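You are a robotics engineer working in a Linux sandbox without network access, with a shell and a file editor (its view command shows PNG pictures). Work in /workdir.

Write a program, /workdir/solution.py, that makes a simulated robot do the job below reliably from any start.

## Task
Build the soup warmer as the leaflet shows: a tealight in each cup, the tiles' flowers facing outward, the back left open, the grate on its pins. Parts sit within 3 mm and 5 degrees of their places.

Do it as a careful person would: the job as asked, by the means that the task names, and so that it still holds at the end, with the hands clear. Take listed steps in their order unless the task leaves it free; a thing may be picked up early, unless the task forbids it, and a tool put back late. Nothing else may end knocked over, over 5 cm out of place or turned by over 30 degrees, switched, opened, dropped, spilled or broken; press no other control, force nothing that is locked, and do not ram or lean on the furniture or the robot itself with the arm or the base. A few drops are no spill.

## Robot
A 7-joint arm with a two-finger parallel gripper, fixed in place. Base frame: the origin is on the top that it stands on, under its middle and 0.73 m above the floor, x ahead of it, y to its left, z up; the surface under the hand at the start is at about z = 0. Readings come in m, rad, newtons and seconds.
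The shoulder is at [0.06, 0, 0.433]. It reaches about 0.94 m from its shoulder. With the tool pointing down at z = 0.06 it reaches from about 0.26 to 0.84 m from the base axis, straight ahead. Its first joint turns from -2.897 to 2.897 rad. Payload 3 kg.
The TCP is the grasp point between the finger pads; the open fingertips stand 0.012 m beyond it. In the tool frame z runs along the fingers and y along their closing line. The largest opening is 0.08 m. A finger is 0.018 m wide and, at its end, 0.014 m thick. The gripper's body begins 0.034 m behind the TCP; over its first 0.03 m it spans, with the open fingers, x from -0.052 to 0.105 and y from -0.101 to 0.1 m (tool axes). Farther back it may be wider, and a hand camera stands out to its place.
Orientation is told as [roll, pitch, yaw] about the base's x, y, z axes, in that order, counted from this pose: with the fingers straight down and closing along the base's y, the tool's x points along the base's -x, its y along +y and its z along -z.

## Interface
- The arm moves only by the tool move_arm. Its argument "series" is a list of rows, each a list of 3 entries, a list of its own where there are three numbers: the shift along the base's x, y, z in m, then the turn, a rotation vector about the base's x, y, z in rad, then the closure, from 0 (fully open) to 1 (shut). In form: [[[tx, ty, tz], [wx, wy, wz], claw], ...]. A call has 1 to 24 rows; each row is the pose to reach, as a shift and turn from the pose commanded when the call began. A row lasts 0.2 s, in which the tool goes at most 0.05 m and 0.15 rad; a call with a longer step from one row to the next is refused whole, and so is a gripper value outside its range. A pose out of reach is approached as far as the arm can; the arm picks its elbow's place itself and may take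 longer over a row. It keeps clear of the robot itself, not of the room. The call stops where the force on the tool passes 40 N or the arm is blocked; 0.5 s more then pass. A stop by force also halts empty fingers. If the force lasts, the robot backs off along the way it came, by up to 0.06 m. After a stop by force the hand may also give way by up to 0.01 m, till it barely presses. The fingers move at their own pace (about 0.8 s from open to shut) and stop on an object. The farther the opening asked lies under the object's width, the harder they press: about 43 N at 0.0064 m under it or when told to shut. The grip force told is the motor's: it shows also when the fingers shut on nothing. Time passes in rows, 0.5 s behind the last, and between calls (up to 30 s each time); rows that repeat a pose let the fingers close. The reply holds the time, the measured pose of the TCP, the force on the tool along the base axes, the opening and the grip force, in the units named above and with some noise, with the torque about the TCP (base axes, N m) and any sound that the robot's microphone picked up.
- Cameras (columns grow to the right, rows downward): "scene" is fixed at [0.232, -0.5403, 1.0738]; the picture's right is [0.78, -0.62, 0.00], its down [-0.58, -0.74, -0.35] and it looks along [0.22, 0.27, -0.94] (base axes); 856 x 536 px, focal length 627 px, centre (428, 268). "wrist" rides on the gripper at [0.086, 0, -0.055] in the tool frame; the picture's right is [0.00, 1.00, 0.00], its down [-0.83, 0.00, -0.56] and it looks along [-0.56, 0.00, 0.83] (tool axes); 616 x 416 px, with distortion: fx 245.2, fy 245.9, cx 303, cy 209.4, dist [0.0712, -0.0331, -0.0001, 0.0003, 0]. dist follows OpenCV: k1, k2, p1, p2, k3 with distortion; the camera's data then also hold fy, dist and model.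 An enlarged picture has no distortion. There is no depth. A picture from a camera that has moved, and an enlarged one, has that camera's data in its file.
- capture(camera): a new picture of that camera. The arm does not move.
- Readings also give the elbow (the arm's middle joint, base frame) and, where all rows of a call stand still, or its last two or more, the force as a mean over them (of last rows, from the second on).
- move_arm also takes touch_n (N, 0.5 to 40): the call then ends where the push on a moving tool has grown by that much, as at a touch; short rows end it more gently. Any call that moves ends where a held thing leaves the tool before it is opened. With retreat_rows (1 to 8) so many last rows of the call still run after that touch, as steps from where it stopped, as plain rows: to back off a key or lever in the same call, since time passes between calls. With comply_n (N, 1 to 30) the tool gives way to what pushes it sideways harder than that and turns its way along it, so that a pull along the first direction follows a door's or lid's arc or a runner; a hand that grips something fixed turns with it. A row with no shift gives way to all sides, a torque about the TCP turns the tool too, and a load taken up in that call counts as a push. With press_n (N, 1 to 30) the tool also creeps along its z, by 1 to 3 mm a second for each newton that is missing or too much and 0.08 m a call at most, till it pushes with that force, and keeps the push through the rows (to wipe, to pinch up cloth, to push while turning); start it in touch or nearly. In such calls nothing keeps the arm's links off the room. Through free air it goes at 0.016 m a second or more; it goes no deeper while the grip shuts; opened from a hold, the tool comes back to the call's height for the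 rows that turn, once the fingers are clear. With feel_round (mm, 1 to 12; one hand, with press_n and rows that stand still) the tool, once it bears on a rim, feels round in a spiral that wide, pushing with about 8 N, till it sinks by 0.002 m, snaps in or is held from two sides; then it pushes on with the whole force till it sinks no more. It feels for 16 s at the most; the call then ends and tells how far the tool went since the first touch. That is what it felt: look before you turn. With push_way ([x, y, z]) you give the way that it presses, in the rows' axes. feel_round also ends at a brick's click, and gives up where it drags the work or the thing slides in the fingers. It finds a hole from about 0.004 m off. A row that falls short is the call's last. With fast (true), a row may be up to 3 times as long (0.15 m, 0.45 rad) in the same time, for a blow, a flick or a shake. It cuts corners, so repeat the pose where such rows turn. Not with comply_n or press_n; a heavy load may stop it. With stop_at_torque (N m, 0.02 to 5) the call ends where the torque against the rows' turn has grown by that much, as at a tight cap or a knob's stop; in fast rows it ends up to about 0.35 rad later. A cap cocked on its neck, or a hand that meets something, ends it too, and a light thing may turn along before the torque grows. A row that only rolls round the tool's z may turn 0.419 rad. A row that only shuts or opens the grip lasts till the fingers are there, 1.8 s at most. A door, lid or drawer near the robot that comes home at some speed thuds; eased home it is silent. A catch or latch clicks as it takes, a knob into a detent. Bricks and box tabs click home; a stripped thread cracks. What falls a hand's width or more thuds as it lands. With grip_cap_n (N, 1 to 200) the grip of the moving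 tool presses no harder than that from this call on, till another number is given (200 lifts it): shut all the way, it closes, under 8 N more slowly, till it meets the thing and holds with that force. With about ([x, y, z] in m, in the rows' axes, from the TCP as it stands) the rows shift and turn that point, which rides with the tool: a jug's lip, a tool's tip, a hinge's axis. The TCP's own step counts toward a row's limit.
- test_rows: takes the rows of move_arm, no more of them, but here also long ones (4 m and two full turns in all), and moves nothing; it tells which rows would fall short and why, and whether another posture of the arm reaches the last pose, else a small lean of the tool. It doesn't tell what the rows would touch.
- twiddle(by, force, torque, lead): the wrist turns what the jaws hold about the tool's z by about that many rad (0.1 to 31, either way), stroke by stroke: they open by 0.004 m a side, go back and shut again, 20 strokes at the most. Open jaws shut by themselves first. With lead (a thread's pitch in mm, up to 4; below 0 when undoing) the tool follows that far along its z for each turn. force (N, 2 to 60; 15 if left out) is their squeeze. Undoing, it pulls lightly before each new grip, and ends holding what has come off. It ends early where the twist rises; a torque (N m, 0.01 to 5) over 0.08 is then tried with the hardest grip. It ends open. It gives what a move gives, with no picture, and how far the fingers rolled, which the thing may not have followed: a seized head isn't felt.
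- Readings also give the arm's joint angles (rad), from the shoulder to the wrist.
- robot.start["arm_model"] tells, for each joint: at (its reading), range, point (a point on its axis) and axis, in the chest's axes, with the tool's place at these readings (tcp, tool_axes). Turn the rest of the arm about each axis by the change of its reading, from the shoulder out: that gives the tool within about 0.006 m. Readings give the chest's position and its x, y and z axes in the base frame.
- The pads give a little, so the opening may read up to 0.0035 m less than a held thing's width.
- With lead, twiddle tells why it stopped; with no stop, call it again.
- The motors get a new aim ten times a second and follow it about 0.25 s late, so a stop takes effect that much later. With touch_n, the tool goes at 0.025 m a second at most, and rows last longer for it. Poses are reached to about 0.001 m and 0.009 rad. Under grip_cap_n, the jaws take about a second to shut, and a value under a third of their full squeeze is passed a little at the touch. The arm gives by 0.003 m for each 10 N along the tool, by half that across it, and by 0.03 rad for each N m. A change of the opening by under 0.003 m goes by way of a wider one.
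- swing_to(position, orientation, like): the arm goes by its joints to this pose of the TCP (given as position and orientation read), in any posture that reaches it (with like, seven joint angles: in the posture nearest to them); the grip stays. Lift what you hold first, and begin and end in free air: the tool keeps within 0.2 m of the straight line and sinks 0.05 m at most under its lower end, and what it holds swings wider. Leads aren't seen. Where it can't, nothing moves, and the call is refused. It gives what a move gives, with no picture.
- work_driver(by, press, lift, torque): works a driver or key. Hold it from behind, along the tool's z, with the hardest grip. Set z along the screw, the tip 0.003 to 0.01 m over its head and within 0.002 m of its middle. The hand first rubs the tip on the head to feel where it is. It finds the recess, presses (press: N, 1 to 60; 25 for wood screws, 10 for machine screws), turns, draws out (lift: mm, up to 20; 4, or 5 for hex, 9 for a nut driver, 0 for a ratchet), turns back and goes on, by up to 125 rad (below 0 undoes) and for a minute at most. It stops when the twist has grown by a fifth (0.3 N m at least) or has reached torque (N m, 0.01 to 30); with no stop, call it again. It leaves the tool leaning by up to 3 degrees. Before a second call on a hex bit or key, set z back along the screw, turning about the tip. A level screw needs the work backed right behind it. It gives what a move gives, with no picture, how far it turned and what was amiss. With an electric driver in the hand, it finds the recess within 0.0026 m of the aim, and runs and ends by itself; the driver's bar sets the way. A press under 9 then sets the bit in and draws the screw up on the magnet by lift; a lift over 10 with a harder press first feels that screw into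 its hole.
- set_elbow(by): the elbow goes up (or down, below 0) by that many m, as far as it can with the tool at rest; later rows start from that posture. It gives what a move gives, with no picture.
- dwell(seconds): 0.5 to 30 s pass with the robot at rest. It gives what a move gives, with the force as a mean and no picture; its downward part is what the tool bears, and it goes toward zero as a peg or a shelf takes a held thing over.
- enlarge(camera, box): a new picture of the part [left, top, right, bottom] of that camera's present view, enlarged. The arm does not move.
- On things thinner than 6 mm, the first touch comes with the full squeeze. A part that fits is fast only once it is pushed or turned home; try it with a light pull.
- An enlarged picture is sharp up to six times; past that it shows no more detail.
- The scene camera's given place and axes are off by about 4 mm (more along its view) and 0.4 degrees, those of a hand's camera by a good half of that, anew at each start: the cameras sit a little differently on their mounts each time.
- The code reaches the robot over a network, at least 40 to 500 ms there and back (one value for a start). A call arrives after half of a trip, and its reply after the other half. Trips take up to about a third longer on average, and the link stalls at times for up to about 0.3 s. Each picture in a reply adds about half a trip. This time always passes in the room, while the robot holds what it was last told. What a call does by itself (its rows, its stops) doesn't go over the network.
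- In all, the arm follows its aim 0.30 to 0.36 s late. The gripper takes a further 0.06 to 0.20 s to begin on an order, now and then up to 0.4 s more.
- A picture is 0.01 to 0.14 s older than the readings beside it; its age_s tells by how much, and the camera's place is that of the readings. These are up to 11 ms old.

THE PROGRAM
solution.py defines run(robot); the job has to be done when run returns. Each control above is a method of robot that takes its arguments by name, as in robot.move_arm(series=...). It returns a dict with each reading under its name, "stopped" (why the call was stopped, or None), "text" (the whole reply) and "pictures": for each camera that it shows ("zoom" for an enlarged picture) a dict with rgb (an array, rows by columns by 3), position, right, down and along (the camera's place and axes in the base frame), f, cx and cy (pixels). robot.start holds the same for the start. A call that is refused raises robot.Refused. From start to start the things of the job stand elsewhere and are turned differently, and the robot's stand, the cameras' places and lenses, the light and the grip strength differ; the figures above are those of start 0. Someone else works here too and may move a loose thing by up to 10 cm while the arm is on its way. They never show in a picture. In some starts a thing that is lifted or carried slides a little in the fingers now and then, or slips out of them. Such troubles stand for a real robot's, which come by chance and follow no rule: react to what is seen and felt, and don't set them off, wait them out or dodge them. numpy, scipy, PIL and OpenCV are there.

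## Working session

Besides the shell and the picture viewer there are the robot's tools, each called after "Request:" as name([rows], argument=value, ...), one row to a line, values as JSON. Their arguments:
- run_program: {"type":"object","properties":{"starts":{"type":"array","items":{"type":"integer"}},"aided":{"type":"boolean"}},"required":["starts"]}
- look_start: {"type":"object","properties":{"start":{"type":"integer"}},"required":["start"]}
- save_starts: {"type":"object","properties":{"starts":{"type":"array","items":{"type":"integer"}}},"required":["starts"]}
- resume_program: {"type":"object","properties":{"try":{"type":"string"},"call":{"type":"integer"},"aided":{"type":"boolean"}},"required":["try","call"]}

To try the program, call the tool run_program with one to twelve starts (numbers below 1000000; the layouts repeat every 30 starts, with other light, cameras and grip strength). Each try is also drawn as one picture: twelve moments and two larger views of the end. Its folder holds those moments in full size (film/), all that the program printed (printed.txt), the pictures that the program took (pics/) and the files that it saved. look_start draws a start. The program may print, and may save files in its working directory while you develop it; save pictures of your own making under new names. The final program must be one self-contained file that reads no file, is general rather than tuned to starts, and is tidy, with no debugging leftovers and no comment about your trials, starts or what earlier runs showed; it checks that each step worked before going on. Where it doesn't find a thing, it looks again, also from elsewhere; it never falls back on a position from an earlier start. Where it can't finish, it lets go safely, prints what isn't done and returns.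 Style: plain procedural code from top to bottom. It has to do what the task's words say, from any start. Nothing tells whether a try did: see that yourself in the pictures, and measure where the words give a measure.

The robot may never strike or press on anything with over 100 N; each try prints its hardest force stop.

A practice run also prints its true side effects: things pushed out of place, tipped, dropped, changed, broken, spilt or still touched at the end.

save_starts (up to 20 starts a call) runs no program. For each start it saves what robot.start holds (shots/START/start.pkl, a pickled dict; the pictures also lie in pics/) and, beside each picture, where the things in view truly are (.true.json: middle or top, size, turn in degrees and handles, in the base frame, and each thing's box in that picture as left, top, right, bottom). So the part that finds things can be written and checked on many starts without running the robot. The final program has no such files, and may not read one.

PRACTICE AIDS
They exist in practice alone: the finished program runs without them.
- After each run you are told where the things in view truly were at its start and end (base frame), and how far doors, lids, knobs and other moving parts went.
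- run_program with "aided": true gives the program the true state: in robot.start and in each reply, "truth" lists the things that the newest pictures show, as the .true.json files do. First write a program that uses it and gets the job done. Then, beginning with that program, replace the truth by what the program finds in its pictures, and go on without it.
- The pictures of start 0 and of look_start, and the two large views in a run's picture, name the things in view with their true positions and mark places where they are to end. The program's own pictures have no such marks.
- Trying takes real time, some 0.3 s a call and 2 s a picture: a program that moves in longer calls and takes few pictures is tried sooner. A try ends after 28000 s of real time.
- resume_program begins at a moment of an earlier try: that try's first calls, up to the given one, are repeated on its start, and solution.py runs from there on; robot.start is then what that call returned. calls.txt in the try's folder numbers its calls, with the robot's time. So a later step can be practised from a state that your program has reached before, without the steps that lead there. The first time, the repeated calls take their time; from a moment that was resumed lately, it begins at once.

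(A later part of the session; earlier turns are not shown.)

```bash
cd /workdir; ls; wc -l src/*.py; cat dev/build.sh; cat src/1_geometry.py
```

```text
dev
pics
runs
shots
solution.py
src
start0
v
  298 src/1_geometry.py
  578 src/2_vision.py
  302 src/3_arm.py
  172 src/4_plan.py
  400 src/5_job.py
 1750 total
#!/bin/bash
# dev/build.sh [final]
cd /workdir
cat src/*.py > solution.py
[ "$1" = final ] || cat dev/dbg.py $2 >> solution.py
python3 -m py_compile solution.py && wc -l solution.py; rm -rf __pycache__
"""Builds the soup warmer: cups, tealights, posts, tiles, grate, in the leaflet's order.

Parts are found by their colours in the hand camera's pictures and measured by fitting their
edges. Each is looked at again before it is gripped, in the fingers before it is put in, and in
its place afterwards. Lengths are in metres, and poses are 4 x 4 matrices. A part's frame is at its
middle; the hand's frame is at the TCP, with z toward the wrist and x away from the camera.
"""
from contextlib import suppress

import cv2
import numpy as np
from scipy import ndimage
from scipy.spatial.transform import Rotation

MM = 0.001
DEG = np.pi / 180
world = {}


# ---------------------------------------------------------------- poses

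def frame(place=(0, 0, 0), yaw=0.0, pitch=0.0, roll=0.0):
    pose = np.eye(4)
    pose[:3, :3] = Rotation.from_euler("xyz", [roll, pitch, yaw]).as_matrix()
    pose[:3, 3] = place
    return pose


def nudge(step):
    """The pose made of a shift and a rotation vector; rows of them give as many poses."""
    pose = np.tile(np.eye(4), (*step.shape[:-1], 1, 1))
    pose[..., :3, :3] = Rotation.from_rotvec(step[..., 3:6]).as_matrix()
    pose[..., :3, 3] = step[..., :3]
    return pose


def shifted(pose, x=0.0, y=0.0, z=0.0):
    moved = pose.copy()
    moved[..., :3, 3] += (x, y, z)
    return moved


def turned(pose, turn):
    """A pose turned on the spot by a rotation vector in the base axes."""
    moved = pose.copy()
    moved[:3, :3] = Rotation.from_rotvec(turn).as_matrix() @ pose[:3, :3]
    return moved


def difference(target, pose):
    """The shift and the rotation vector, in the base axes, that lead from pose to target."""
    turn = Rotation.from_matrix(target[:3, :3] @ pose[:3, :3].T).as_rotvec()
    return target[:3, 3] - pose[:3, 3], turn


def apply(pose, points):
    return np.asarray(points) @ pose[:3, :3].T + pose[:3, 3]


def heading(pose):
    return np.arctan2(-pose[..., 0, 1], pose[..., 1, 1])


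def tilt(pose):
    return np.arccos(np.clip(pose[..., 2, 2], -1, 1))


def apart(first, second):
    return np.linalg.norm(first[:3, 3] - second[:3, 3])


def askew(first, second):
    return np.linalg.norm(difference(first, second)[1])


def unit(vectors):
    return vectors / (np.linalg.norm(vectors, axis=-1, keepdims=True) + 1e-12)


inv = np.linalg.inv


# ---------------------------------------------------------------- shapes (given in mm)

def box(x, y, z):
    """A solid: its middle, its half sizes and whether it is round."""
    spans = np.array([x, y, z], float) * MM
    return spans.mean(1), np.abs(spans[:, 1] - spans[:, 0]) / 2, False


def cylinder(radius, z):
    return box((-radius, radius), (-radius, radius), z)[:2] + (True,)


def ring(count):
    angles = np.arange(count) * 2 * np.pi / count
    return np.c_[np.cos(angles), np.sin(angles), np.zeros(count)]


def corners(solid):
    middle, half, is_round = solid
    plan = ring(16) if is_round else np.array([[1, 1, 0], [-1, 1, 0], [-1, -1, 0], [1, -1, 0]])
    return middle + half * np.vstack([plan + [0, 0, 1], plan - [0, 0, 1]])


def within(solids, points):
    inside = np.zeros(len(points), bool)
    for middle, half, is_round in solids:
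        local = np.abs(points - middle) / half
        inside |= (local < 1).all(1) & (not is_round or np.hypot(local[:, 0], local[:, 1]) < 1)
    return inside


def edge_samples(points, tangents, first, second, bevel):
    """Rows of point, tangent, the normals of the two faces that meet there, and edge radius."""
    columns = np.broadcast_arrays(points, tangents, first, second)
    return np.c_[np.hstack(columns), np.full(len(points), bevel * MM)]


def circle_edges(middle, radius, count, up=1, side=1, bevel=0.0):
    """The rim of a round body (side 1), or a line on a flat face (side 0)."""
    out, face = ring(count), np.array([0.0, 0.0, up])
    return edge_samples((np.array(middle) + radius * out) * MM, np.cross(face, out), face,
                        out if side else face, bevel)


def rectangle_edges(middle, half, spacing):
    """The outline of a rectangle on a face that looks up."""
    points = corners((np.array(middle) * MM, np.array([*half, 0]) * MM, False))[:4]
    lines = []
    for start, end in zip(points, np.roll(points, 1, 0)):
        count = max(2, round(np.linalg.norm(end - start) / MM / spacing))
        along = (np.arange(count)[:, None] + 1) / (count + 1)
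        lines.append(edge_samples(start + along * (end - start), unit(end - start),
                                  [0, 0, 1], [0, 0, 1], 0))
    return np.vstack(lines)


def box_edges(solids, spacing, bevel, least=3):
    """The outer edges of a body made of boxes."""
    lines, axes = [], np.eye(3)
    for middle, half, _ in solids:
        for axis in range(3):
            count = max(least, round(2 * half[axis] / MM / spacing))
            along = (2 * (np.arange(count)[:, None] + 1) / (count + 1) - 1) * axes[axis]
            for first in (axes[axis - 1], -axes[axis - 1]):
                for second in (axes[axis - 2], -axes[axis - 2]):
                    points = middle + half * (along + first + second)
                    seam = within(solids, points + 0.1 * MM * (first - second))
                    seam |= within(solids, points + 0.1 * MM * (second - first))
                    lines.append(edge_samples(points, axes[axis], first, second, bevel)[~seam])
    return np.vstack(lines)


def skin(solids, spacing):
    """Samples of a body's surface: rows of point and outward normal, as long as the area it stands for."""
    rows = []
    for middle, half, is_round in solids:
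        counts = np.ceil(2 * half / MM / spacing).astype(int)
        for normal in np.vstack([np.eye(3), -np.eye(3)]):
            steps = [[side] if side else (2 * np.arange(count) + 1) / count - 1
                     for side, count in zip(normal, counts)]
            grid = np.stack(np.meshgrid(*steps), -1).reshape(-1, 3)
            normals = np.tile(normal * 4 * half[normal == 0].prod() / len(grid), (len(grid), 1))
            if is_round and not normal[2]:
                grid[:, :2] = unit(grid[:, :2])
                normals = grid * [1, 1, 0] * np.linalg.norm(normals[0]) * np.pi / 4
            points = middle + half * grid
            outer = ~within(solids, points + 0.1 * MM * unit(normals))
            outer &= within(solids, points - 0.1 * MM * unit(normals))
            rows.append(np.c_[points, normals][outer])
    return np.vstack(rows)


def top_of(samples):
    return samples[samples[:, 5] > 0]


def tile_skin():
    """A tile is beige but for its face, which is white with pink flowers."""
    samples = skin(TILE, 5.6)
    face = samples[:, 4] < 0
    bloom = np.any([np.hypot(samples[:, 0] / MM - x, samples[:, 2] / MM) < radius for x, radius in FLOWERS], 0)
    return dict(pink=samples[face & bloom] * [1, 1, 1, 3, 3, 3], glaze=samples[face & ~bloom],
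                beige=samples[~face])


def posed_edges(pose, edges):
    directions = edges[:, 3:12].reshape(-1, 3) @ pose[:3, :3].T
    return np.c_[apply(pose, edges[:, :3]), directions.reshape(-1, 9), edges[:, 12]]


SIGNS = [(-1, -1), (1, -1), (1, 1), (-1, 1)]
SOCKETS = [(65 * x, 65 * y) for x, y in SIGNS]
RECESSES = [(-28, 0), (28, 0)]
LABEL = (0, -75.6, 11.2)
FLOWERS = [(-31, 9), (0, 13), (31, 9)]
TILE_FACE = frame((0, -2 * MM, 0), roll=90 * DEG)

BASE = [box((-82.5, 82.5), (-82.5, 82.5), (-11, 11))]
CUP = [cylinder(22.2, (-9, 9))]
TEALIGHT = [cylinder(19, (-8, 8))]
POST = [box((2.5 * x, 10 * x), (2.5 * y, 10 * y), (-25.5, 28.5)) for x, y in SIGNS] + [
    box((-5, 5), (-5, 5), (-25.5, 28.5)), box((-7, 7), (-7, 7), (-35.3, -25.5)),
    cylinder(3.5, (28.5, 36.5))]
TILE = [box((-59.5, 59.5), (-2, 2), (-25, 25))]
GRATE = [box(x, (-57, 57), (-4.5, 4.5)) for x in ((-74, -57), (-36, -28), (-4, 4), (28, 36), (57, 74))] + [
    box((-74, 74), (57 * side, 74 * side), (-4.5, 4.5)) for side in (-1, 1)]

# For each kind: its solids, half size, how many turns about its z look alike, how many the kit
# holds, its skin by colours, and its edges.
KINDS = {
    "base": dict(
        solids=BASE, half=(82.5, 82.5, 11), alike=4, count=1,
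        skin=dict(slate=top_of(skin(BASE, 9))),
        edges=np.vstack([box_edges(BASE, 7, 0.7), rectangle_edges(LABEL, (25.2, 4.6), 5)]
                        + [rectangle_edges((x, y, 10.8), (7.4, 7.4), 3) for x, y in SOCKETS])),
    "cup": dict(
        solids=CUP, half=(22.2, 22.2, 9), alike=24, count=2,
        skin=dict(gold=skin(CUP, 4.5)),
        edges=np.vstack([circle_edges((0, 0, 9), 22.2, 60, bevel=0.3),
                         circle_edges((0, 0, -7.5), 22.2, 60, up=-1, bevel=0.3)])),
    "tealight": dict(
        solids=TEALIGHT, half=(19, 19, 8), alike=24, count=2,
        skin=dict(white=top_of(skin(TEALIGHT, 3))),
        edges=np.vstack([circle_edges((0, 0, 8), 19, 60, bevel=0.3),
                         circle_edges((0, 0, -8), 19, 40, up=-1, bevel=0.8)])),
    "post": dict(
        solids=POST, half=(10, 10, 36.5), alike=4, count=4,
        skin=dict(copper=skin([box((-10, 10), (-10, 10), (-25.5, 28.5))] + POST[-2:], 4.5)),
        edges=box_edges(POST[:-1], 2.5, 0.3)),
    "tile": dict(
        solids=TILE, half=(59.5, 2, 25), alike=1, count=3,
        skin=tile_skin(),
        edges=np.vstack([box_edges([box((-59.5, 59.5), (-2.1, 2.1), (-25, 25))], 6, 0.4, least=9)] + [
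            posed_edges(TILE_FACE, circle_edges((x, 0, 0), 0.33 * radius, 12, side=0))
            for x, radius in FLOWERS])),
    "grate": dict(
        solids=GRATE, half=(74, 74, 4.5), alike=2, count=1,
        skin=dict(black=skin(GRATE, 9)),
        edges=box_edges(GRATE, 5, 0.3)),
}
ROUND = ("cup", "tealight")

# Where the parts belong, in the frame of the base and in the leaflet's order.
SLOTS = {
    "cup": [frame((x * MM, y * MM, 15.5 * MM)) for x, y in RECESSES],
    "tealight": [frame((x * MM, y * MM, 24 * MM)) for x, y in RECESSES],
    "post": [frame((x * MM, y * MM, 36.5 * MM)) for x, y in SOCKETS],
    "tile": [frame(yaw=yaw * DEG) @ frame((0, -65 * MM, 36 * MM)) for yaw in (0, 90, -90)],
    "grate": [frame((0, 0, 69.5 * MM))],
}


def extent(kind, margin=0.0):
    return corners((0, np.array(KINDS[kind]["half"]) * MM + margin, kind in ROUND))


def alike(kind, pose):
    """All poses that look like this one. A tile looks the same with its other long edge up."""
    if kind == "tile":
        return [pose, pose @ frame(pitch=np.pi)]
    count = KINDS[kind]["alike"]
    return [pose @ frame(yaw=k * 2 * np.pi / count) for k in range(count)]


def height_under(kind, pose):
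    """How far a part reaches below its middle."""
    half, up = np.array(KINDS[kind]["half"]) * MM, np.abs(pose[..., 2, :3])
    if kind in ROUND:
        return half[0] * np.hypot(up[..., 0], up[..., 1]) + half[2] * up[..., 2]
    return up @ half


def levelled(kind, pose):
    """The nearest pose in which a part rests squarely on one of its sides."""
    up = pose[2, :3]
    side = np.eye(3)[np.abs(up).argmax()] * np.sign(up)
    if kind in ROUND and not side[2]:
        side = unit(up * [1, 1, 0])
    axis = pose[:3, :3] @ np.cross(side, up)
    return turned(pose, unit(axis) * np.arcsin(np.linalg.norm(axis)))


def finger_solids(gap):
    inner = gap / MM / 2
    return [box((-width, width), (side * inner, side * (inner + thickness)), z)
            for side in (-1, 1)
            for width, thickness, z in ((9, 14.5, (-12, 6)), (10, 21, (6, 20)), (11, 27, (20, 36)))]


HAND = [box((-19, 19), (-103, 103), (34, 44)), box((-24, 24), (-103, 103), (44, 60)),
        box((-32, 32), (-103, 103), (60, 105)), box((30, 54), (-24, 24), (45, 88)),
        box((-105, -75), (-20, 20), (48, 66)), box((-113, -30), (-20, 20), (64, 98)),
        cylinder(48, (105, 200))]
PALM = box((-17, 17), (-100, 100), (35.5, 100))
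PLINTH = box((-195, 153), (-136, 216), (0, 101))
ROBOT = [box((-195, 153), (-136, 216), (68, 101)), box((-70, 160), (-100, 100), (101, 330))]
```

```bash
cd /workdir; cat src/3_arm.py
```

```text
# ---------------------------------------------------------------- the arm

# Changes of the joint angles that swing the wrist aside, by less and by more.
ASIDE = [(side * shoulder, 0.2, -1.1 * side * shoulder, 0.6, side * wrist, -0.9, -0.87 * side * wrist)
         for shoulder, wrist in ((-0.8, 1.5), (-0.4, 2.2)) for side in (1, -1)]


def learn_arm(start):
    model, chest = start["arm_model"], np.array(start["chest position"])
    hand = frame(chest + model["tcp"])
    hand[:3, :3] = np.array(model["tool_axes"]).T * [-1, 1, -1]
    world["arm"] = dict(at=np.array(model["at"]), range=np.array(model["range"]), hand=hand,
                        axes=np.array(model["axis"]), points=chest + model["point"])


def arm_chain(joints):
    """For rows of joint angles: the hand's poses, and the joints' axes and places."""
    arm = world["arm"]
    pose, axes, points = np.tile(np.eye(4), (len(joints), 1, 1)), [], []
    for angles, axis, point in zip((joints - arm["at"]).T, arm["axes"], arm["points"]):
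        axes.append(pose[:, :3, :3] @ axis)
        points.append(pose[:, :3, :3] @ point + pose[:, :3, 3])
        turn = np.tile(np.eye(4), (len(joints), 1, 1))
        turn[:, :3, :3] = Rotation.from_rotvec(np.outer(angles, axis)).as_matrix()
        turn[:, :3, 3] = point - turn[:, :3, :3] @ point
        pose = pose @ turn
    return pose @ arm["hand"], np.stack(axes, 1), np.stack(points, 1)


def polar(poses):
    """Bearing and distance from the shoulder, and the hand's twist against that bearing."""
    offset = poses[..., :2, 3] - world["arm"]["points"][0, :2]
    bearing = np.arctan2(offset[..., 1], offset[..., 0])
    middle = -world["arm"]["range"][6].mean()
    twist = (heading(poses) - bearing - middle + np.pi) % (2 * np.pi) - np.pi + middle
    return bearing, np.linalg.norm(offset, axis=-1), twist


def solve_joints(poses, seeds):
    """Joint angles near these for hand poses, and how near the arm is to its limits (inf: out of reach)."""
    low, high = world["arm"]["range"].T + np.outer([0.4, -0.03], np.arange(7) == 3)
    joints = seeds
    for count in range(36):
        hands, axes, points = arm_chain(joints)
        turn = Rotation.from_matrix(poses[:, :3, :3] @ hands[:, :3, :3].transpose(0, 2, 1)).as_rotvec()
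        miss = np.c_[poses[:, :3, 3] - hands[:, :3, 3], 0.3 * turn]
        slopes = np.dstack([np.cross(axes, hands[:, None, :3, 3] - points), 0.3 * axes])
        drift = 0.1 * (seeds - joints) * [0, 0, 1, 0, 1, 0, 0] * (count < 24)
        rest = miss - (slopes * drift[..., None]).sum(1)
        damped = slopes.transpose(0, 2, 1) @ slopes + 4e-4 * np.eye(6)
        step = (slopes @ np.linalg.solve(damped, rest[..., None]))[..., 0] + drift
        step /= np.maximum(1, np.abs(step).max(1, keepdims=True) / 0.4)
        joints = np.clip(joints + step, low, high)
    spare = np.minimum(joints - low, high - joints)
    strain = (np.maximum(0.4 - spare, 0) ** 2).sum(1) * 12 + 0.1 * joints[:, 4] ** 2
    reached = (np.linalg.norm(miss, axis=1) < MM) & (spare.min(1) > 0.02)
    return joints, np.where(reached, strain, np.inf)


def cramped(joints, lift):
    """Tells where the arm would fold too tightly if the hand were lifted from these postures."""
    wrist = arm_chain(joints)[2][:, 5] - world["arm"]["points"][0]
    wrist[:, 2] += np.clip(-wrist[:, 2], 0, lift)
    return np.linalg.norm(wrist, axis=1) < 0.24


def postures(poses, lift=85 * MM):
    """Joint angles for hand poses, with their strain. Close to the robot the wrist is swung aside."""
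    bearing, _, twist = polar(poses)
    seeds = np.tile([0, 0.4, 0, 2.0, 0, 0.7, 0], (len(poses), 1))
    seeds[:, 0], seeds[:, 6] = bearing, -twist
    joints, strain = solve_joints(poses, seeds)
    tight = cramped(joints, lift) | (joints[:, 3] > 2.9)
    strain += 7 * cramped(joints, lift)
    for change in ASIDE if tight.any() else ():
        other, other_strain = solve_joints(poses[tight], seeds[tight] + change)
        other_strain += 1 + 0.2 * other[:, 4] ** 2 + 7 * cramped(other, lift)
        better = other_strain < strain[tight]
        index = np.flatnonzero(tight)[better]
        joints[index], strain[index] = other[better], other_strain[better]
    return joints, strain


def note(reply):
    """Takes in the readings of a reply."""
    world["hand"] = frame(reply["position"], *reply["orientation"][::-1])
    world.update(gap=reply["finger_gap"], joints=np.array(reply["joint angles"]))
    if world["held"]:
        world["held"]["pose"] = world["hand"] @ world["hold"]
    return reply


def rows_to(poses):
    """The rows that lead through these poses; their turns go on smoothly past half a circle."""
    rows, last = [], np.zeros(3)
    for pose in poses:
        shift, turn = difference(pose, world["hand"])
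        last = min(turn, turn - 2 * np.pi * unit(turn), key=lambda option: np.linalg.norm(option - last))
        rows.append([shift.tolist(), last.tolist(), world["claw"]])
    return rows


def move(poses, **options):
    """One call of rows through these poses. Tells whether it ran to its end."""
    try:
        return not note(world["robot"].move_arm(series=rows_to(poses), **options))["stopped"]
    except world["robot"].Refused:
        return False


def follow(waypoints, stride=42 * MM, settle=2, **options):
    """Moves the hand through poses in short rows. Tells whether it got to the last one."""
    poses, last = [], world["hand"]
    for waypoint in waypoints:
        shift, turn = difference(waypoint, last)
        count = int(max(np.linalg.norm(shift) / stride, np.linalg.norm(turn) / 0.125)) + 1
        for share in np.arange(1, count + 1) / count:
            poses.append(shifted(turned(last, share * turn), *share * shift))
        last = waypoint
    while poses:
        batch, poses = poses[:24 - settle], poses[24 - settle:]
        if not move(batch + batch[-1:] * (0 if poses else settle), **options):
            return False
        if apart(world["hand"], batch[-1]) > 5 * MM or askew(world["hand"], batch[-1]) > 2.2 * DEG:
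            return False
    return True


def backed_off(hand, height):
    """The hand's pose at another height, such that the fingers stay on either side of what they grip."""
    way = np.array([0, 0, 1]) - hand[2, 1] * hand[:3, 1]
    return shifted(hand, *way * (height - hand[2, 3]) / way[2])


def ask_gap(width):
    """Sets the opening of the fingers for the moves to come."""
    world["claw"] = float(np.clip(1 - width / 0.08, 0, 1))


# ---------------------------------------------------------------- keeping clear

def surface_points(solids, spacing):
    points = []
    for middle, half, is_round in solids:
        counts = np.ceil(2 * half / spacing).astype(int) + 1
        grid = np.stack(np.meshgrid(*[np.linspace(-1, 1, count) for count in counts]), -1).reshape(-1, 3)
        grid = grid[np.abs(grid).max(1) > 0.999]
        if is_round:
            grid[:, :2] /= np.maximum(1, np.linalg.norm(grid[:, :2], axis=1, keepdims=True))
        points.append(middle + half * grid)
    return np.vstack(points)


def height_map(without=None):
    """The height of what stands on the table, but for one part."""
    heights = np.zeros_like(world["ground"])
    bodies = [corners(PLINTH)] + [apply(part["pose"], corners(solid)) for part in world["parts"]
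                                  if part is not without for solid in KINDS[part["kind"]]["solids"]]
    for body in sorted(bodies, key=lambda body: body[:, 2].max()):
        paint(heights, cells(body), float(body[:, 2].max()))
    # Holders that show through the grate are under it.
    holders = world["holders"] * (without is None or without["kind"] != "grate")
    return np.maximum.reduce([heights, world["ground"], holders, world["tall"]])


def headroom(heights, poses, points):
    """For each pose, how far the lowest of these points is above the map."""
    placed = points @ poses[:, :3, :3].transpose(0, 2, 1) + poses[:, None, :3, 3]
    return (placed[..., 2] - lookup(heights, placed)).min(1)


def crowding(heights, poses, gap):
    """How close the hand comes to things at these poses (inf: it would touch them)."""
    fingers, body = surface_points(finger_solids(gap), 7 * MM), surface_points(HAND, 14 * MM)
    cost = np.zeros(len(poses))
    for margin, penalty in ((2, np.inf), (4, 2.0), (8, 0.6), (16, 0.15)):
        live = np.isfinite(cost)
        close = headroom(cv2.dilate(heights, disc(margin * MM)), poses[live], fingers) < 0.8 * MM
        close |= headroom(cv2.dilate(heights, disc((margin + 4) * MM)), poses[live], body) < (2 + margin / 2) * MM
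        cost[live] += np.where(close, penalty, 0)
    return cost


def pose_costs(heights, poses, gap):
    """How awkward these hand poses are for the arm and for what stands around (inf: impossible)."""
    cost = crowding(heights, poses, gap) + 2 * tilt(poses) ** 2
    live = np.isfinite(cost)
    if live.any():
        joints, strain = postures(poses[live])
        elbow, wrist = arm_chain(joints)[2][:, [3, 5]].transpose(1, 0, 2)
        links = np.stack([wrist + (elbow - wrist) * share for share in (0, 0.2, 0.4, 0.6)], 1)
        room = (links[..., 2] - lookup(cv2.dilate(heights, np.ones((55, 55), np.uint8)), links)).min(1)
        outline = poses[live, :2, :3] @ surface_points(HAND, 60 * MM).T + poses[live, :2, 3:]
        column = np.linalg.norm(outline - world["arm"]["points"][0, :2, None], axis=1).min(1)
        cost[live] += np.where((room > 70 * MM) & (column > 0.1), strain + 7 * (column < 0.125), np.inf)
    return cost


def raised(pose, lift, posture, give=0.14):
    """A pose lifted, and moved away from the robot if the arm cannot fold that far; with its posture."""
    outward = frame(yaw=polar(pose)[0])[:3, 0]
    poses = np.array([shifted(pose, *(outward * more + [0, 0, lift])) for more in np.linspace(0, give, 8)])
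    joints, strain = solve_joints(poses, np.tile(posture, (len(poses), 1)))
    first = (np.isfinite(strain) & (joints[:, 3] < 2.97)).argmax()
    return poses[first], joints[first]


def way_up(pose, lift, posture):
    """The first steps of a lift, as straight as the arm can make them."""
    return [raised(pose, z, posture, 1.5 * z)[0] for z in np.array([3, 12, 40, 70]) * MM if z < lift]


def route(start, goal, posture):
    """How high over start and goal the arm swings clear of everything, and its postures on the way."""
    load, points = world["held"], surface_points(finger_solids(0.08) + HAND, 20 * MM)
    if load:
        carried = surface_points(KINDS[load["kind"]]["solids"], 20 * MM)
        points = np.vstack([points, apply(world["hold"], carried)])
    heights = np.maximum(cv2.dilate(height_map(load), disc(24 * MM)), 80 * MM) + (22 if load else 12) * MM
    lifts, more = np.maximum(-headroom(heights, np.array([start, goal]), points), 0), 0
    for _ in range(8):
        lifts += more
        first, last = raised(start, lifts[0], world["joints"])[1], raised(goal, lifts[1], posture)[1]
        joints = np.linspace(first, last, 33)
        lack = np.maximum(-headroom(heights, arm_chain(joints)[0], points), 0)
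        if lack.max() < 3 * MM:
            break
        more = np.minimum([lack[:23].max(), lack[-23:].max()], 0.08)
    return lifts, joints


def swing(joints):
    """Takes the arm through a row of postures. Tells whether the hand got to the end.

    A swing that bows or sags much, or that the robot refuses, is made in two halves.
    """
    path, half = arm_chain(joints)[0], len(joints) // 2
    bow = path[:, :3, 3] - np.linspace(path[0, :3, 3], path[-1, :3, 3], len(path))
    sag = path[[0, -1], 2, 3].min() - path[:, 2, 3].min()
    if np.linalg.norm(bow, axis=1).max() < 0.16 and sag < 45 * MM:
        orientation = Rotation.from_matrix(path[-1, :3, :3]).as_euler("xyz")
        with suppress(world["robot"].Refused):
            note(world["robot"].swing_to(position=path[-1, :3, 3].tolist(), orientation=orientation.tolist(),
                                         like=joints[-1].tolist()))
            return apart(world["hand"], path[-1]) < 5 * MM and askew(world["hand"], path[-1]) < 2 * DEG
    return follow(path[-1:]) if half < 2 else swing(joints[:half + 1]) and swing(joints[half:])


def travel(goal, then=None):
    """Goes up, across and down to a pose, in a posture that suits the next. Tells whether it is there."""
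    start = world["hand"]
    posture = (postures(goal[None], 10 * MM) if then is None else postures(then[None]))[0][0]
    lifts, joints = route(start, goal, posture)
    first, last = arm_chain(joints[[0, -1]])[0]
    if lifts[0] > 4 * MM:
        follow(way_up(start, lifts[0], world["joints"]) + [first], settle=0)
    if not (swing(joints) or follow([last])):
        return False
    if apart(last, goal) < 4 * MM and askew(last, goal) < DEG:
        return True
    return follow(way_up(goal, lifts[1], posture)[:1:-1] + [goal])


# ---------------------------------------------------------------- looking

def look():
    return cover_tall_things(make_view(world["robot"].capture(camera="wrist")["pictures"]["wrist"]))


def look_closely(points):
    """An enlarged picture of the part of the view that holds these points."""
    lens = world["lens"]
    pixels = project(lens, points, world["hand"] @ inv(lens["hand_in_camera"]) @ world["mount"])
    low, high = np.clip(pixels.min(0), 0, lens["size"]), np.clip(pixels.max(0), 0, lens["size"])
    size = lens["size"] * np.clip(((high - low + 24) / lens["size"]).max(), 1 / 6, 0.95)
    corner = np.clip((low + high - size) / 2, 0, lens["size"] - size)
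    area = [int(value) for value in (*corner, *(corner + size))]
    return make_view(world["robot"].enlarge(camera="wrist", box=area)["pictures"]["zoom"])


def viewpoint(target, bearing, slope, distance):
    """The hand's pose that sets the camera a distance from a target, looking down at a slope."""
    sight = frame(yaw=bearing, pitch=slope)[:3, 0]
    hand = frame(yaw=bearing, pitch=slope - 62 * DEG)
    eye = inv(world["lens"]["hand_in_camera"])[:3, 3]
    return shifted(hand, *(target - distance * sight - hand[:3, :3] @ eye))


def look_from(target, bearing, slope, distance, earlier=()):
    """Goes to an easy viewpoint near the one asked for, and away from those of earlier pictures."""
    changes = [(turn, tip, more) for turn in range(-165, 181, 15) for tip in (0, -12, 12) for more in (0, 0.04)]
    poses = np.array([viewpoint(target, bearing + turn * DEG, slope + tip * DEG, distance + more)
                      for turn, tip, more in changes])
    heights = np.maximum(height_map(world["held"]), 90 * MM)
    cost = pose_costs(heights, poses, 0.08) + np.abs(changes) @ [0.03, 0.04, 10]
    cost += 80 * np.maximum(0.33 - polar(poses)[1], 0)
    sights = unit((poses @ inv(world["lens"]["hand_in_camera"]))[:, :3, 3] - target)
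    for view in earlier:
        cost += 8 * (sights @ unit(camera_of(view)[:3, 3] - target) > np.cos(28 * DEG))
    return np.isfinite(cost.min()) and travel(poses[cost.argmin()])
```

```bash
cd /workdir; cat src/5_job.py
```

```text
# ---------------------------------------------------------------- finding things

SURVEY = [(1.5, 0.3, 0.45), (0.75, 0.3, 0.45), (0, 0.3, 0.45), (-0.8, 0.3, 0.4),
          (-0.6, 0.54, 0.2), (0, 0.54, 0.2), (0.6, 0.54, 0.2)]
LOOSE = ("grate", "post", "cup", "tile", "tealight")


def survey():
    """Pictures of the whole table from high up; each round takes them from other places."""
    shift, twist = [(0, 0), (-0.3, 0.9), (-0.15, -0.9)][world["surveys"] % 3]
    world["surveys"] += 1
    views = []
    for bearing, radius, pitch in SURVEY:
        place = world["arm"]["points"][0] + radius * frame(yaw=bearing + shift)[:3, 0]
        travel(frame((*place[:2], 0.42), bearing + shift + twist, 0.3 if twist else pitch))
        views.append(make_view(world["robot"].capture(camera="wrist")["pictures"]["wrist"]))
    return views


def look_around(place, bearing, slope=55 * DEG, distance=0.24):
    """Pictures of a place on the table from two sides."""
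    target, views = np.array([place[0], place[1], 25 * MM]), []
    for turn in (-35, 35):
        if look_from(target, bearing + turn * DEG, slope, distance, views):
            views.append(look())
    return views


def move_base(pose):
    for part in world["parts"]:
        if part["slot"] is not None:
            part["pose"] = pose @ inv(base()["pose"]) @ part["pose"]
    base()["pose"] = pose


def calibrate(overviews):
    """Measures the base from several sides, and with it how the camera sits on the hand."""
    views, middle = [], base()["pose"][:3, 3] + [0, 0, 11 * MM]
    for turn, slope, distance in ((0, 55, 0.26), (-80, 65, 0.2), (90, 75, 0.22), (170, 55, 0.24)):
        if look_from(middle, polar(base()["pose"])[0] + turn * DEG, slope * DEG, distance, views):
            views.append(look_closely(apply(base()["pose"], extent("base"))))
    if len(views) < 2:
        return False
    pose, sigma = base()["pose"], [0.01, 0.01, 0.02 * MM, 2e-4, 2e-4, 0.1] + [5 * MM] * 3 + [0.01] * 3
    for reach in (8 * MM, 2 * MM):
        pose, share = fit(base(), views + overviews, pose, sigma, reach)
    move_base(label_in_front(base(), views, pose))
    return share > 0.75


def check_base(view):
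    """Keeps track of the base. Tells whether a picture shows it in its place, or else both tealights."""
    sigma = [MM, MM, 0.02 * MM, 2e-4, 2e-4, 0.01]
    pose, share = fit(base(), [view], base()["pose"], sigma)
    if share > 0.6:
        move_base(pose)
    return share > 0.6 or not seats("tealight") and all(
        fit(part, [view], part["pose"], sigma, 2 * MM)[1] > 0.5 for part in parts_of("tealight"))


def find_base():
    """Looks for the base from two sides, around its last place. Tells whether it was found."""
    near = base()["pose"][:3, 3]
    pose, merit = locate(base(), look_around(near, polar(frame(near))[0], 68 * DEG, 0.33), near, 0.12)
    if merit > FOUND:
        move_base(pose)
    return merit > FOUND


def measure(part, views):
    """Refines the pose of a resting part. Tells whether it is still there."""
    pose, merit = fit_resting(part, views, part["pose"])
    if merit < 1.6:
        other, other_merit = locate(part, views, part["pose"][:2, 3], 25 * MM)
        if other_merit > merit + 0.2:
            pose, merit = other, other_merit
    # Seen edge-on, a tile does not show which way it faces.
    if merit < FOUND or part["kind"] == "tile" and pose[:3, 1] @ part["pose"][:3, 1] < 0:
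        return False
    part["pose"] = pose
    return True


def find_missing(views):
    """Looks for missing parts in these pictures, then closely where one was last seen or may lie."""
    doubts = {kind: discover(kind, views) for kind in LOOSE}
    for kind in LOOSE:
        places = [(part["pose"][:2, 3], None) for part in world["lost"] if part["kind"] == kind]
        if kind == "tile":
            places += [(tile["pose"][:2, 3], heading(tile["pose"]) + 90 * DEG) for tile in loose(kind)[:2]]
        for place, bearing in (places + [(place, None) for place in doubts[kind]])[:4]:
            if missing(kind):
                closer = look_around(place, polar(frame((*place, 0)))[0] if bearing is None else bearing)
                for part in loose(kind):
                    if np.linalg.norm(part["pose"][:2, 3] - place) < 0.1 and len(closer) > 1:
                        measure(part, closer)
                discover(kind, closer)
    world["lost"] = []


def get_bearings():
    """Maps the table, calibrates the camera and finds the parts. Tells whether the base was found."""
    while world["surveys"] < 3:
        views = survey()
        world.update(parts=[], tall=np.zeros_like(world["tall"]), mount=np.eye(4))
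        learn_wood(views)
        map_mats(views)
        discover("base", views)
        map_tall_things(views)
        if parts_of("base") and calibrate(views):
            map_mats(views)
            map_holders(views)
            map_tall_things(views)
            find_missing([cover_tall_things(view) for view in views])
            return True
    return False


def take_stock(view):
    """Strikes off the loose parts whose places a picture shows bare, and adds those it shows anew."""
    for kind in ("grate", "post", *ROUND):
        for part in loose(kind):
            if colour_share(part, [view], part["pose"], ["wood", "blue"]) > 0.7:
                lose(part)
        discover(kind, [view])


# ---------------------------------------------------------------- picking and placing

def ways_to_take(parts):
    """Plans for these parts: straight to a seat if that is easy, else by a stopover, else by a slide."""
    plans = [plan for part in parts for plan in plan_building(part)]
    if all(plan["cost"] > 7 for plan in plans):
        plans += [plan for part in parts for plan in plan_stopovers(part)]
    if all(plan["cost"] > 14 for plan in plans):
        plans = [plan for part in parts for plan in plan_slides(part)] or plans
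    return plans


def fallen(part):
    """Tells whether a loose part lies on its side, or on the base."""
    lean = min(map(tilt, alike(part["kind"], part["pose"])))
    return lean > 20 * DEG or apart(part["pose"], base()["pose"]) < 0.11


def choose(kind):
    """The next part of a kind, and how to take it. Fallen ones go first, unless they are hard to get at."""
    plans = ways_to_take([part for part in loose(kind) if fallen(part)])
    if all(plan["cost"] > 20 for plan in plans):
        others = ways_to_take([part for part in loose(kind) if not fallen(part)])
        plans += [dict(plan, cost=plan["cost"] + 20) for plan in others]
    return min(plans, key=lambda plan: plan["cost"], default=None)


def holding():
    return world["gap"] > 0.8 * WIDTH[world["held"]["kind"]] - MM


def lower_to(pose, stride, force, settle=0):
    """Lines the hand up over a pose and lowers it until it touches. Gives the height that is left."""
    follow([backed_off(pose, world["hand"][2, 3]), pose], stride, settle, touch_n=force)
    return world["hand"][2, 3] - pose[2, 3]


def sight(plan, gap):
    """Looks at a part from above and again from close by. Tells whether it can be taken as planned."""
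    part, kind = plan["part"], plan["part"]["kind"]
    planned, views = part["pose"], []
    ask_gap(max(gap, 30 * MM))
    # From above a tile shows only its edge, so it is looked at from the front first.
    if kind == "tile" and look_from(planned[:3, 3], heading(planned) + 90 * DEG, 60 * DEG, 0.22):
        views.append(look())
    for close in (False, True):
        top = planned[2, 3] + height_under(kind, planned)
        hover = backed_off(part["pose"] @ plan["grip"], top + (24 if close else 80) * MM)
        if close:
            arrived = follow([hover], touch_n=6)
            views.append(look_closely(apply(part["pose"], extent(kind, 6 * MM))))
        else:
            arrived = travel(hover, planned @ plan["grip"]) or apart(world["hand"], hover) < 50 * MM
            views.append(look())
            take_stock(views[-1])
        if not any(other is part for other in world["parts"]):
            return False
        if not (arrived and measure(part, views)):
            part["failures"] += 1
            lose(part)
            return False
        if apart(part["pose"], planned) > 8 * MM or askew(part["pose"], planned) > 10 * DEG:
            return False
        if not np.isfinite(crowding(height_map(part), (part["pose"] @ plan["grip"])[None], gap)[0]):
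            return False
        ask_gap(gap)
    return not take_seat(part)


def pick_up(plan):
    """Goes to a part and grips it. Tells whether the fingers hold it."""
    part = plan["part"]
    if not sight(plan, plan["width"] + PLAY):
        return False
    part["failures"] += 1
    if lower_to(part["pose"] @ plan["grip"], 4 * MM, 6, settle=1) > 2.5 * MM:
        follow([shifted(world["hand"], z=40 * MM)])
        lose(part)
        return False
    hold = inv(plan["grip"])
    hold[[0, 2], 3] = (inv(world["hand"]) @ part["pose"])[[0, 2], 3]
    ask_gap(0)
    follow([world["hand"]])
    world.update(held=part, hold=hold)
    if not holding() or world["gap"] > plan["width"] + 2 * MM:
        let_go()
        lose(part)
    return world["held"] is not None


def slide(plan):
    """Presses the closed fingertips lightly on a part and draws it to where it can be gripped."""
    part = plan["part"]
    if sight(plan, 0):
        lower_to(shifted(part["pose"] @ plan["grip"], z=-12 * MM), 2 * MM, 3)
        start = world["hand"]
        arrived = follow([shifted(start, *plan["slide"])], 4 * MM, press_n=5, push_way=[0, 0, -1])
        part["failures"] = 0 if arrived else part["failures"] + 1
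        part["pose"] = shifted(part["pose"], *(world["hand"] - start)[:2, 3])
        follow([shifted(world["hand"], z=z * MM) for z in (5, 80)])
        lose(part)


def let_go():
    """Opens the fingers and lifts them clear."""
    ask_gap(max(world["gap"], WIDTH[world["held"]["kind"]]) + PLAY)
    world["held"] = None
    for _ in range(2):
        if follow([shifted(world["hand"], z=z * MM) for z in (0, 0, 0, 5, 15, 30, 70)], 25 * MM):
            break


def measure_hold():
    """Measures how the part sits in the fingers, where it may have slid. Tells whether it was seen."""
    part = world["held"]
    around = apply(part["pose"], extent(part["kind"], 4 * MM))
    view = look_closely(np.vstack([around, around - [0, 0, 14 * MM]]))
    hand, sigma = view["hand"], [1.5 * MM, 0.3 * MM, 1.5 * MM, 0.4 * DEG, 2 * DEG, 0.4 * DEG]
    down = unit(hand[2, :3] * [-1, 0, -1])
    best, best_share = fit(part, [view], hand @ world["hold"], sigma, 2.5 * MM, hand)
    for turn in (0, -8, 8, -18, 18):
        for slide in (0, 4, 8, 12, 16, 21, -4, -9) if best_share < 0.9 else ():
            start = hand @ frame(down * slide * MM, pitch=turn * DEG) @ world["hold"]
            pose, share = fit(part, [view], start, sigma, 2.5 * MM, hand)
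            if share > best_share + 0.02:
                best, best_share = pose, share
    if best_share > 0.5:
        world["hold"], part["pose"] = inv(hand) @ best, best
    return best_share > 0.5


def best_place(targets):
    """For the part as it is held: the easiest of its poses on these targets, or None."""
    part = world["held"]
    ends = [pose for target in targets for pose in alike(part["kind"], target)]
    hands, costs = hand_options(part, ends, [inv(world["hold"])], world["gap"] + PLAY, DROP[part["kind"]] + MM)
    costs = costs[0] + [30 * np.linalg.norm((hand - world["hand"])[:2, 3]) + 4 * askew(hand, world["hand"])
                        for hand in hands[0]]
    return ends[costs.argmin()] if np.isfinite(costs.min()) else None


def insert(target):
    """Lowers the held part into its seat, feeling for the way if it catches. Tells whether it is in."""
    kind = world["held"]["kind"]
    depth, slack = DEPTH[kind], SLACK[kind]
    planned = target @ inv(world["hold"])
    ready = shifted(planned, z=depth + (12 if kind == "tile" else 4) * MM)
    if lower_to(ready, 5 * MM, 6, settle=2) > 2 * MM or not holding() or not measure_hold():
        return False
    place = target @ inv(world["hold"])
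    if apart(place, planned) > 2.5 * MM:
        return False
    beyond = max(2 * MM, slack / 4)
    if lower_to(shifted(place, z=-beyond), 2 * MM, 12) - beyond > slack and holding():
        move([world["hand"]] * 12, press_n=12, feel_round=3, push_way=[0, 0, -1])
        measure_hold()
    return holding() and world["held"]["pose"][2, 3] - target[2, 3] < slack


def check_seat(part, seat):
    """Looks whether a part that was let go sits in its place; if not, it counts as loose again."""
    view = look_closely(apply(seat, extent(part["kind"], 8 * MM)))
    part["pose"], share = fit(part, [view], seat, [MM, MM, MM, 2 * DEG, 2 * DEG, 2 * DEG], 3 * MM)
    if share < 0.65 or not take_seat(part):
        part["pose"] = seat
        if measure(part, look_around(seat[:3, 3], polar(seat)[0], 60 * DEG, 0.22)):
            take_seat(part)
        else:
            lose(part)


def put_in(plan):
    """Carries the held part to its seat, lines it up by sight, lowers it and lets it go."""
    part, kind = plan["part"], plan["part"]["kind"]
    rise = DEPTH[kind] + 40 * MM
    above, just_found = shifted(plan["place"], z=rise), False
    for _ in range(6):
        if apart(above, world["hand"]) > 2 * MM or askew(above, world["hand"]) > 2 * DEG:
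            travel(above, shifted(above, z=-rise))
        if not holding():
            return
        in_place = check_base(look()) or just_found
        just_found = not in_place and find_base()
        target = best_place(seats(kind).values()) if holding() and measure_hold() else None
        if target is None:
            return
        above = shifted(target @ inv(world["hold"]), z=rise)
        if in_place and np.linalg.norm((above - world["hand"])[:2, 3]) < 10 * MM and askew(above, world["hand"]) < 8 * DEG:
            if insert(target):
                let_go()
                return check_seat(part, target)
            follow([shifted(world["hand"], z=above[2, 3] - world["hand"][2, 3])], 15 * MM)


def set_down(spots):
    """Sets the held part down on the open table, squarely as it is seen in the fingers."""
    part = world["held"]
    for _ in range(3):
        target, hold = best_place(spots), world["hold"]
        target = shifted(part["pose"], *(spots[0] - part["pose"])[:3, 3]) if target is None else target
        arrived = travel(shifted(target @ inv(hold), z=30 * MM), target @ inv(hold))
        if not holding():
            return
        measure_hold()
        if arrived and apart(hold, world["hold"]) < 6 * MM and askew(hold, world["hold"]) < 6 * DEG:
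            break
    lower_to(shifted(target @ inv(world["hold"]), z=-15 * MM), 2 * MM, 4)
    if holding():
        let_go()
        part["pose"][2, 3] = height_under(part["kind"], part["pose"])


def inspect():
    """Looks the warmer over from two sides. A tile that faces inward, or a part that is gone, is lost."""
    views = look_around(base()["pose"][:3, 3], polar(base()["pose"])[0], 58 * DEG, 0.28)
    for part in parts_of("tealight") + parts_of("post") + parts_of("tile") if len(views) > 1 else ():
        poses = np.array([part["pose"], part["pose"] @ frame(yaw=np.pi)])
        as_built, reversed_ = agreement(colour_maps(part, views, part["pose"][:3, 3]), poses)
        if part["kind"] == "tile" and reversed_ > as_built or fit_resting(part, views, part["pose"])[1] < 0.7:
            lose(part)


def build():
    """Puts in one part after the other, as long as there is one to be found and a way to take it."""
    inspected = False
    for _ in range(48):
        kind = next((kind for kind in SLOTS if seats(kind)), None)
        if kind is None:
            return
        if kind == "grate" and not inspected:
            inspect()
        inspected = kind == "grate"
        if world["lost"]:
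            find_missing([])
            continue
        unseen = any(missing(kind) for kind in LOOSE) and world["surveys"] < 2
        plan = None if unseen else choose(kind)
        if plan is None:
            if world["surveys"] >= 4:
                return
            find_missing([cover_tall_things(view) for view in survey()])
        elif "slide" in plan:
            slide(plan)
        elif pick_up(plan):
            if "spots" in plan:
                plan["part"]["failures"] = 0
            else:
                put_in(plan)
            if world["held"] and holding():
                set_down(plan.get("spots") or free_spots(plan["part"]))
            if world["held"]:
                lose(world["held"])
                let_go()


def run(robot):
    empty = np.zeros(MAP_POINTS.shape[:2], np.float32)
    world.update(robot=robot, parts=[], lost=[], held=None, hold=None, claw=0.0, mount=np.eye(4), surveys=0,
                 chance=np.random.default_rng(0),
                 ground=empty, holders=empty, tall=empty + 0.3)
    note(robot.start)
    learn_arm(robot.start)
    learn_lens(robot.start["pictures"]["wrist"])
    if not get_bearings():
        print("Nothing is done: the base was not found.")
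        return
    build()
    follow([shifted(world["hand"], z=0.1)])
    for kind in SLOTS:
        if seats(kind):
            print(f"Not done: {len(seats(kind))} of {len(SLOTS[kind])} {kind}s are not in place.")
```

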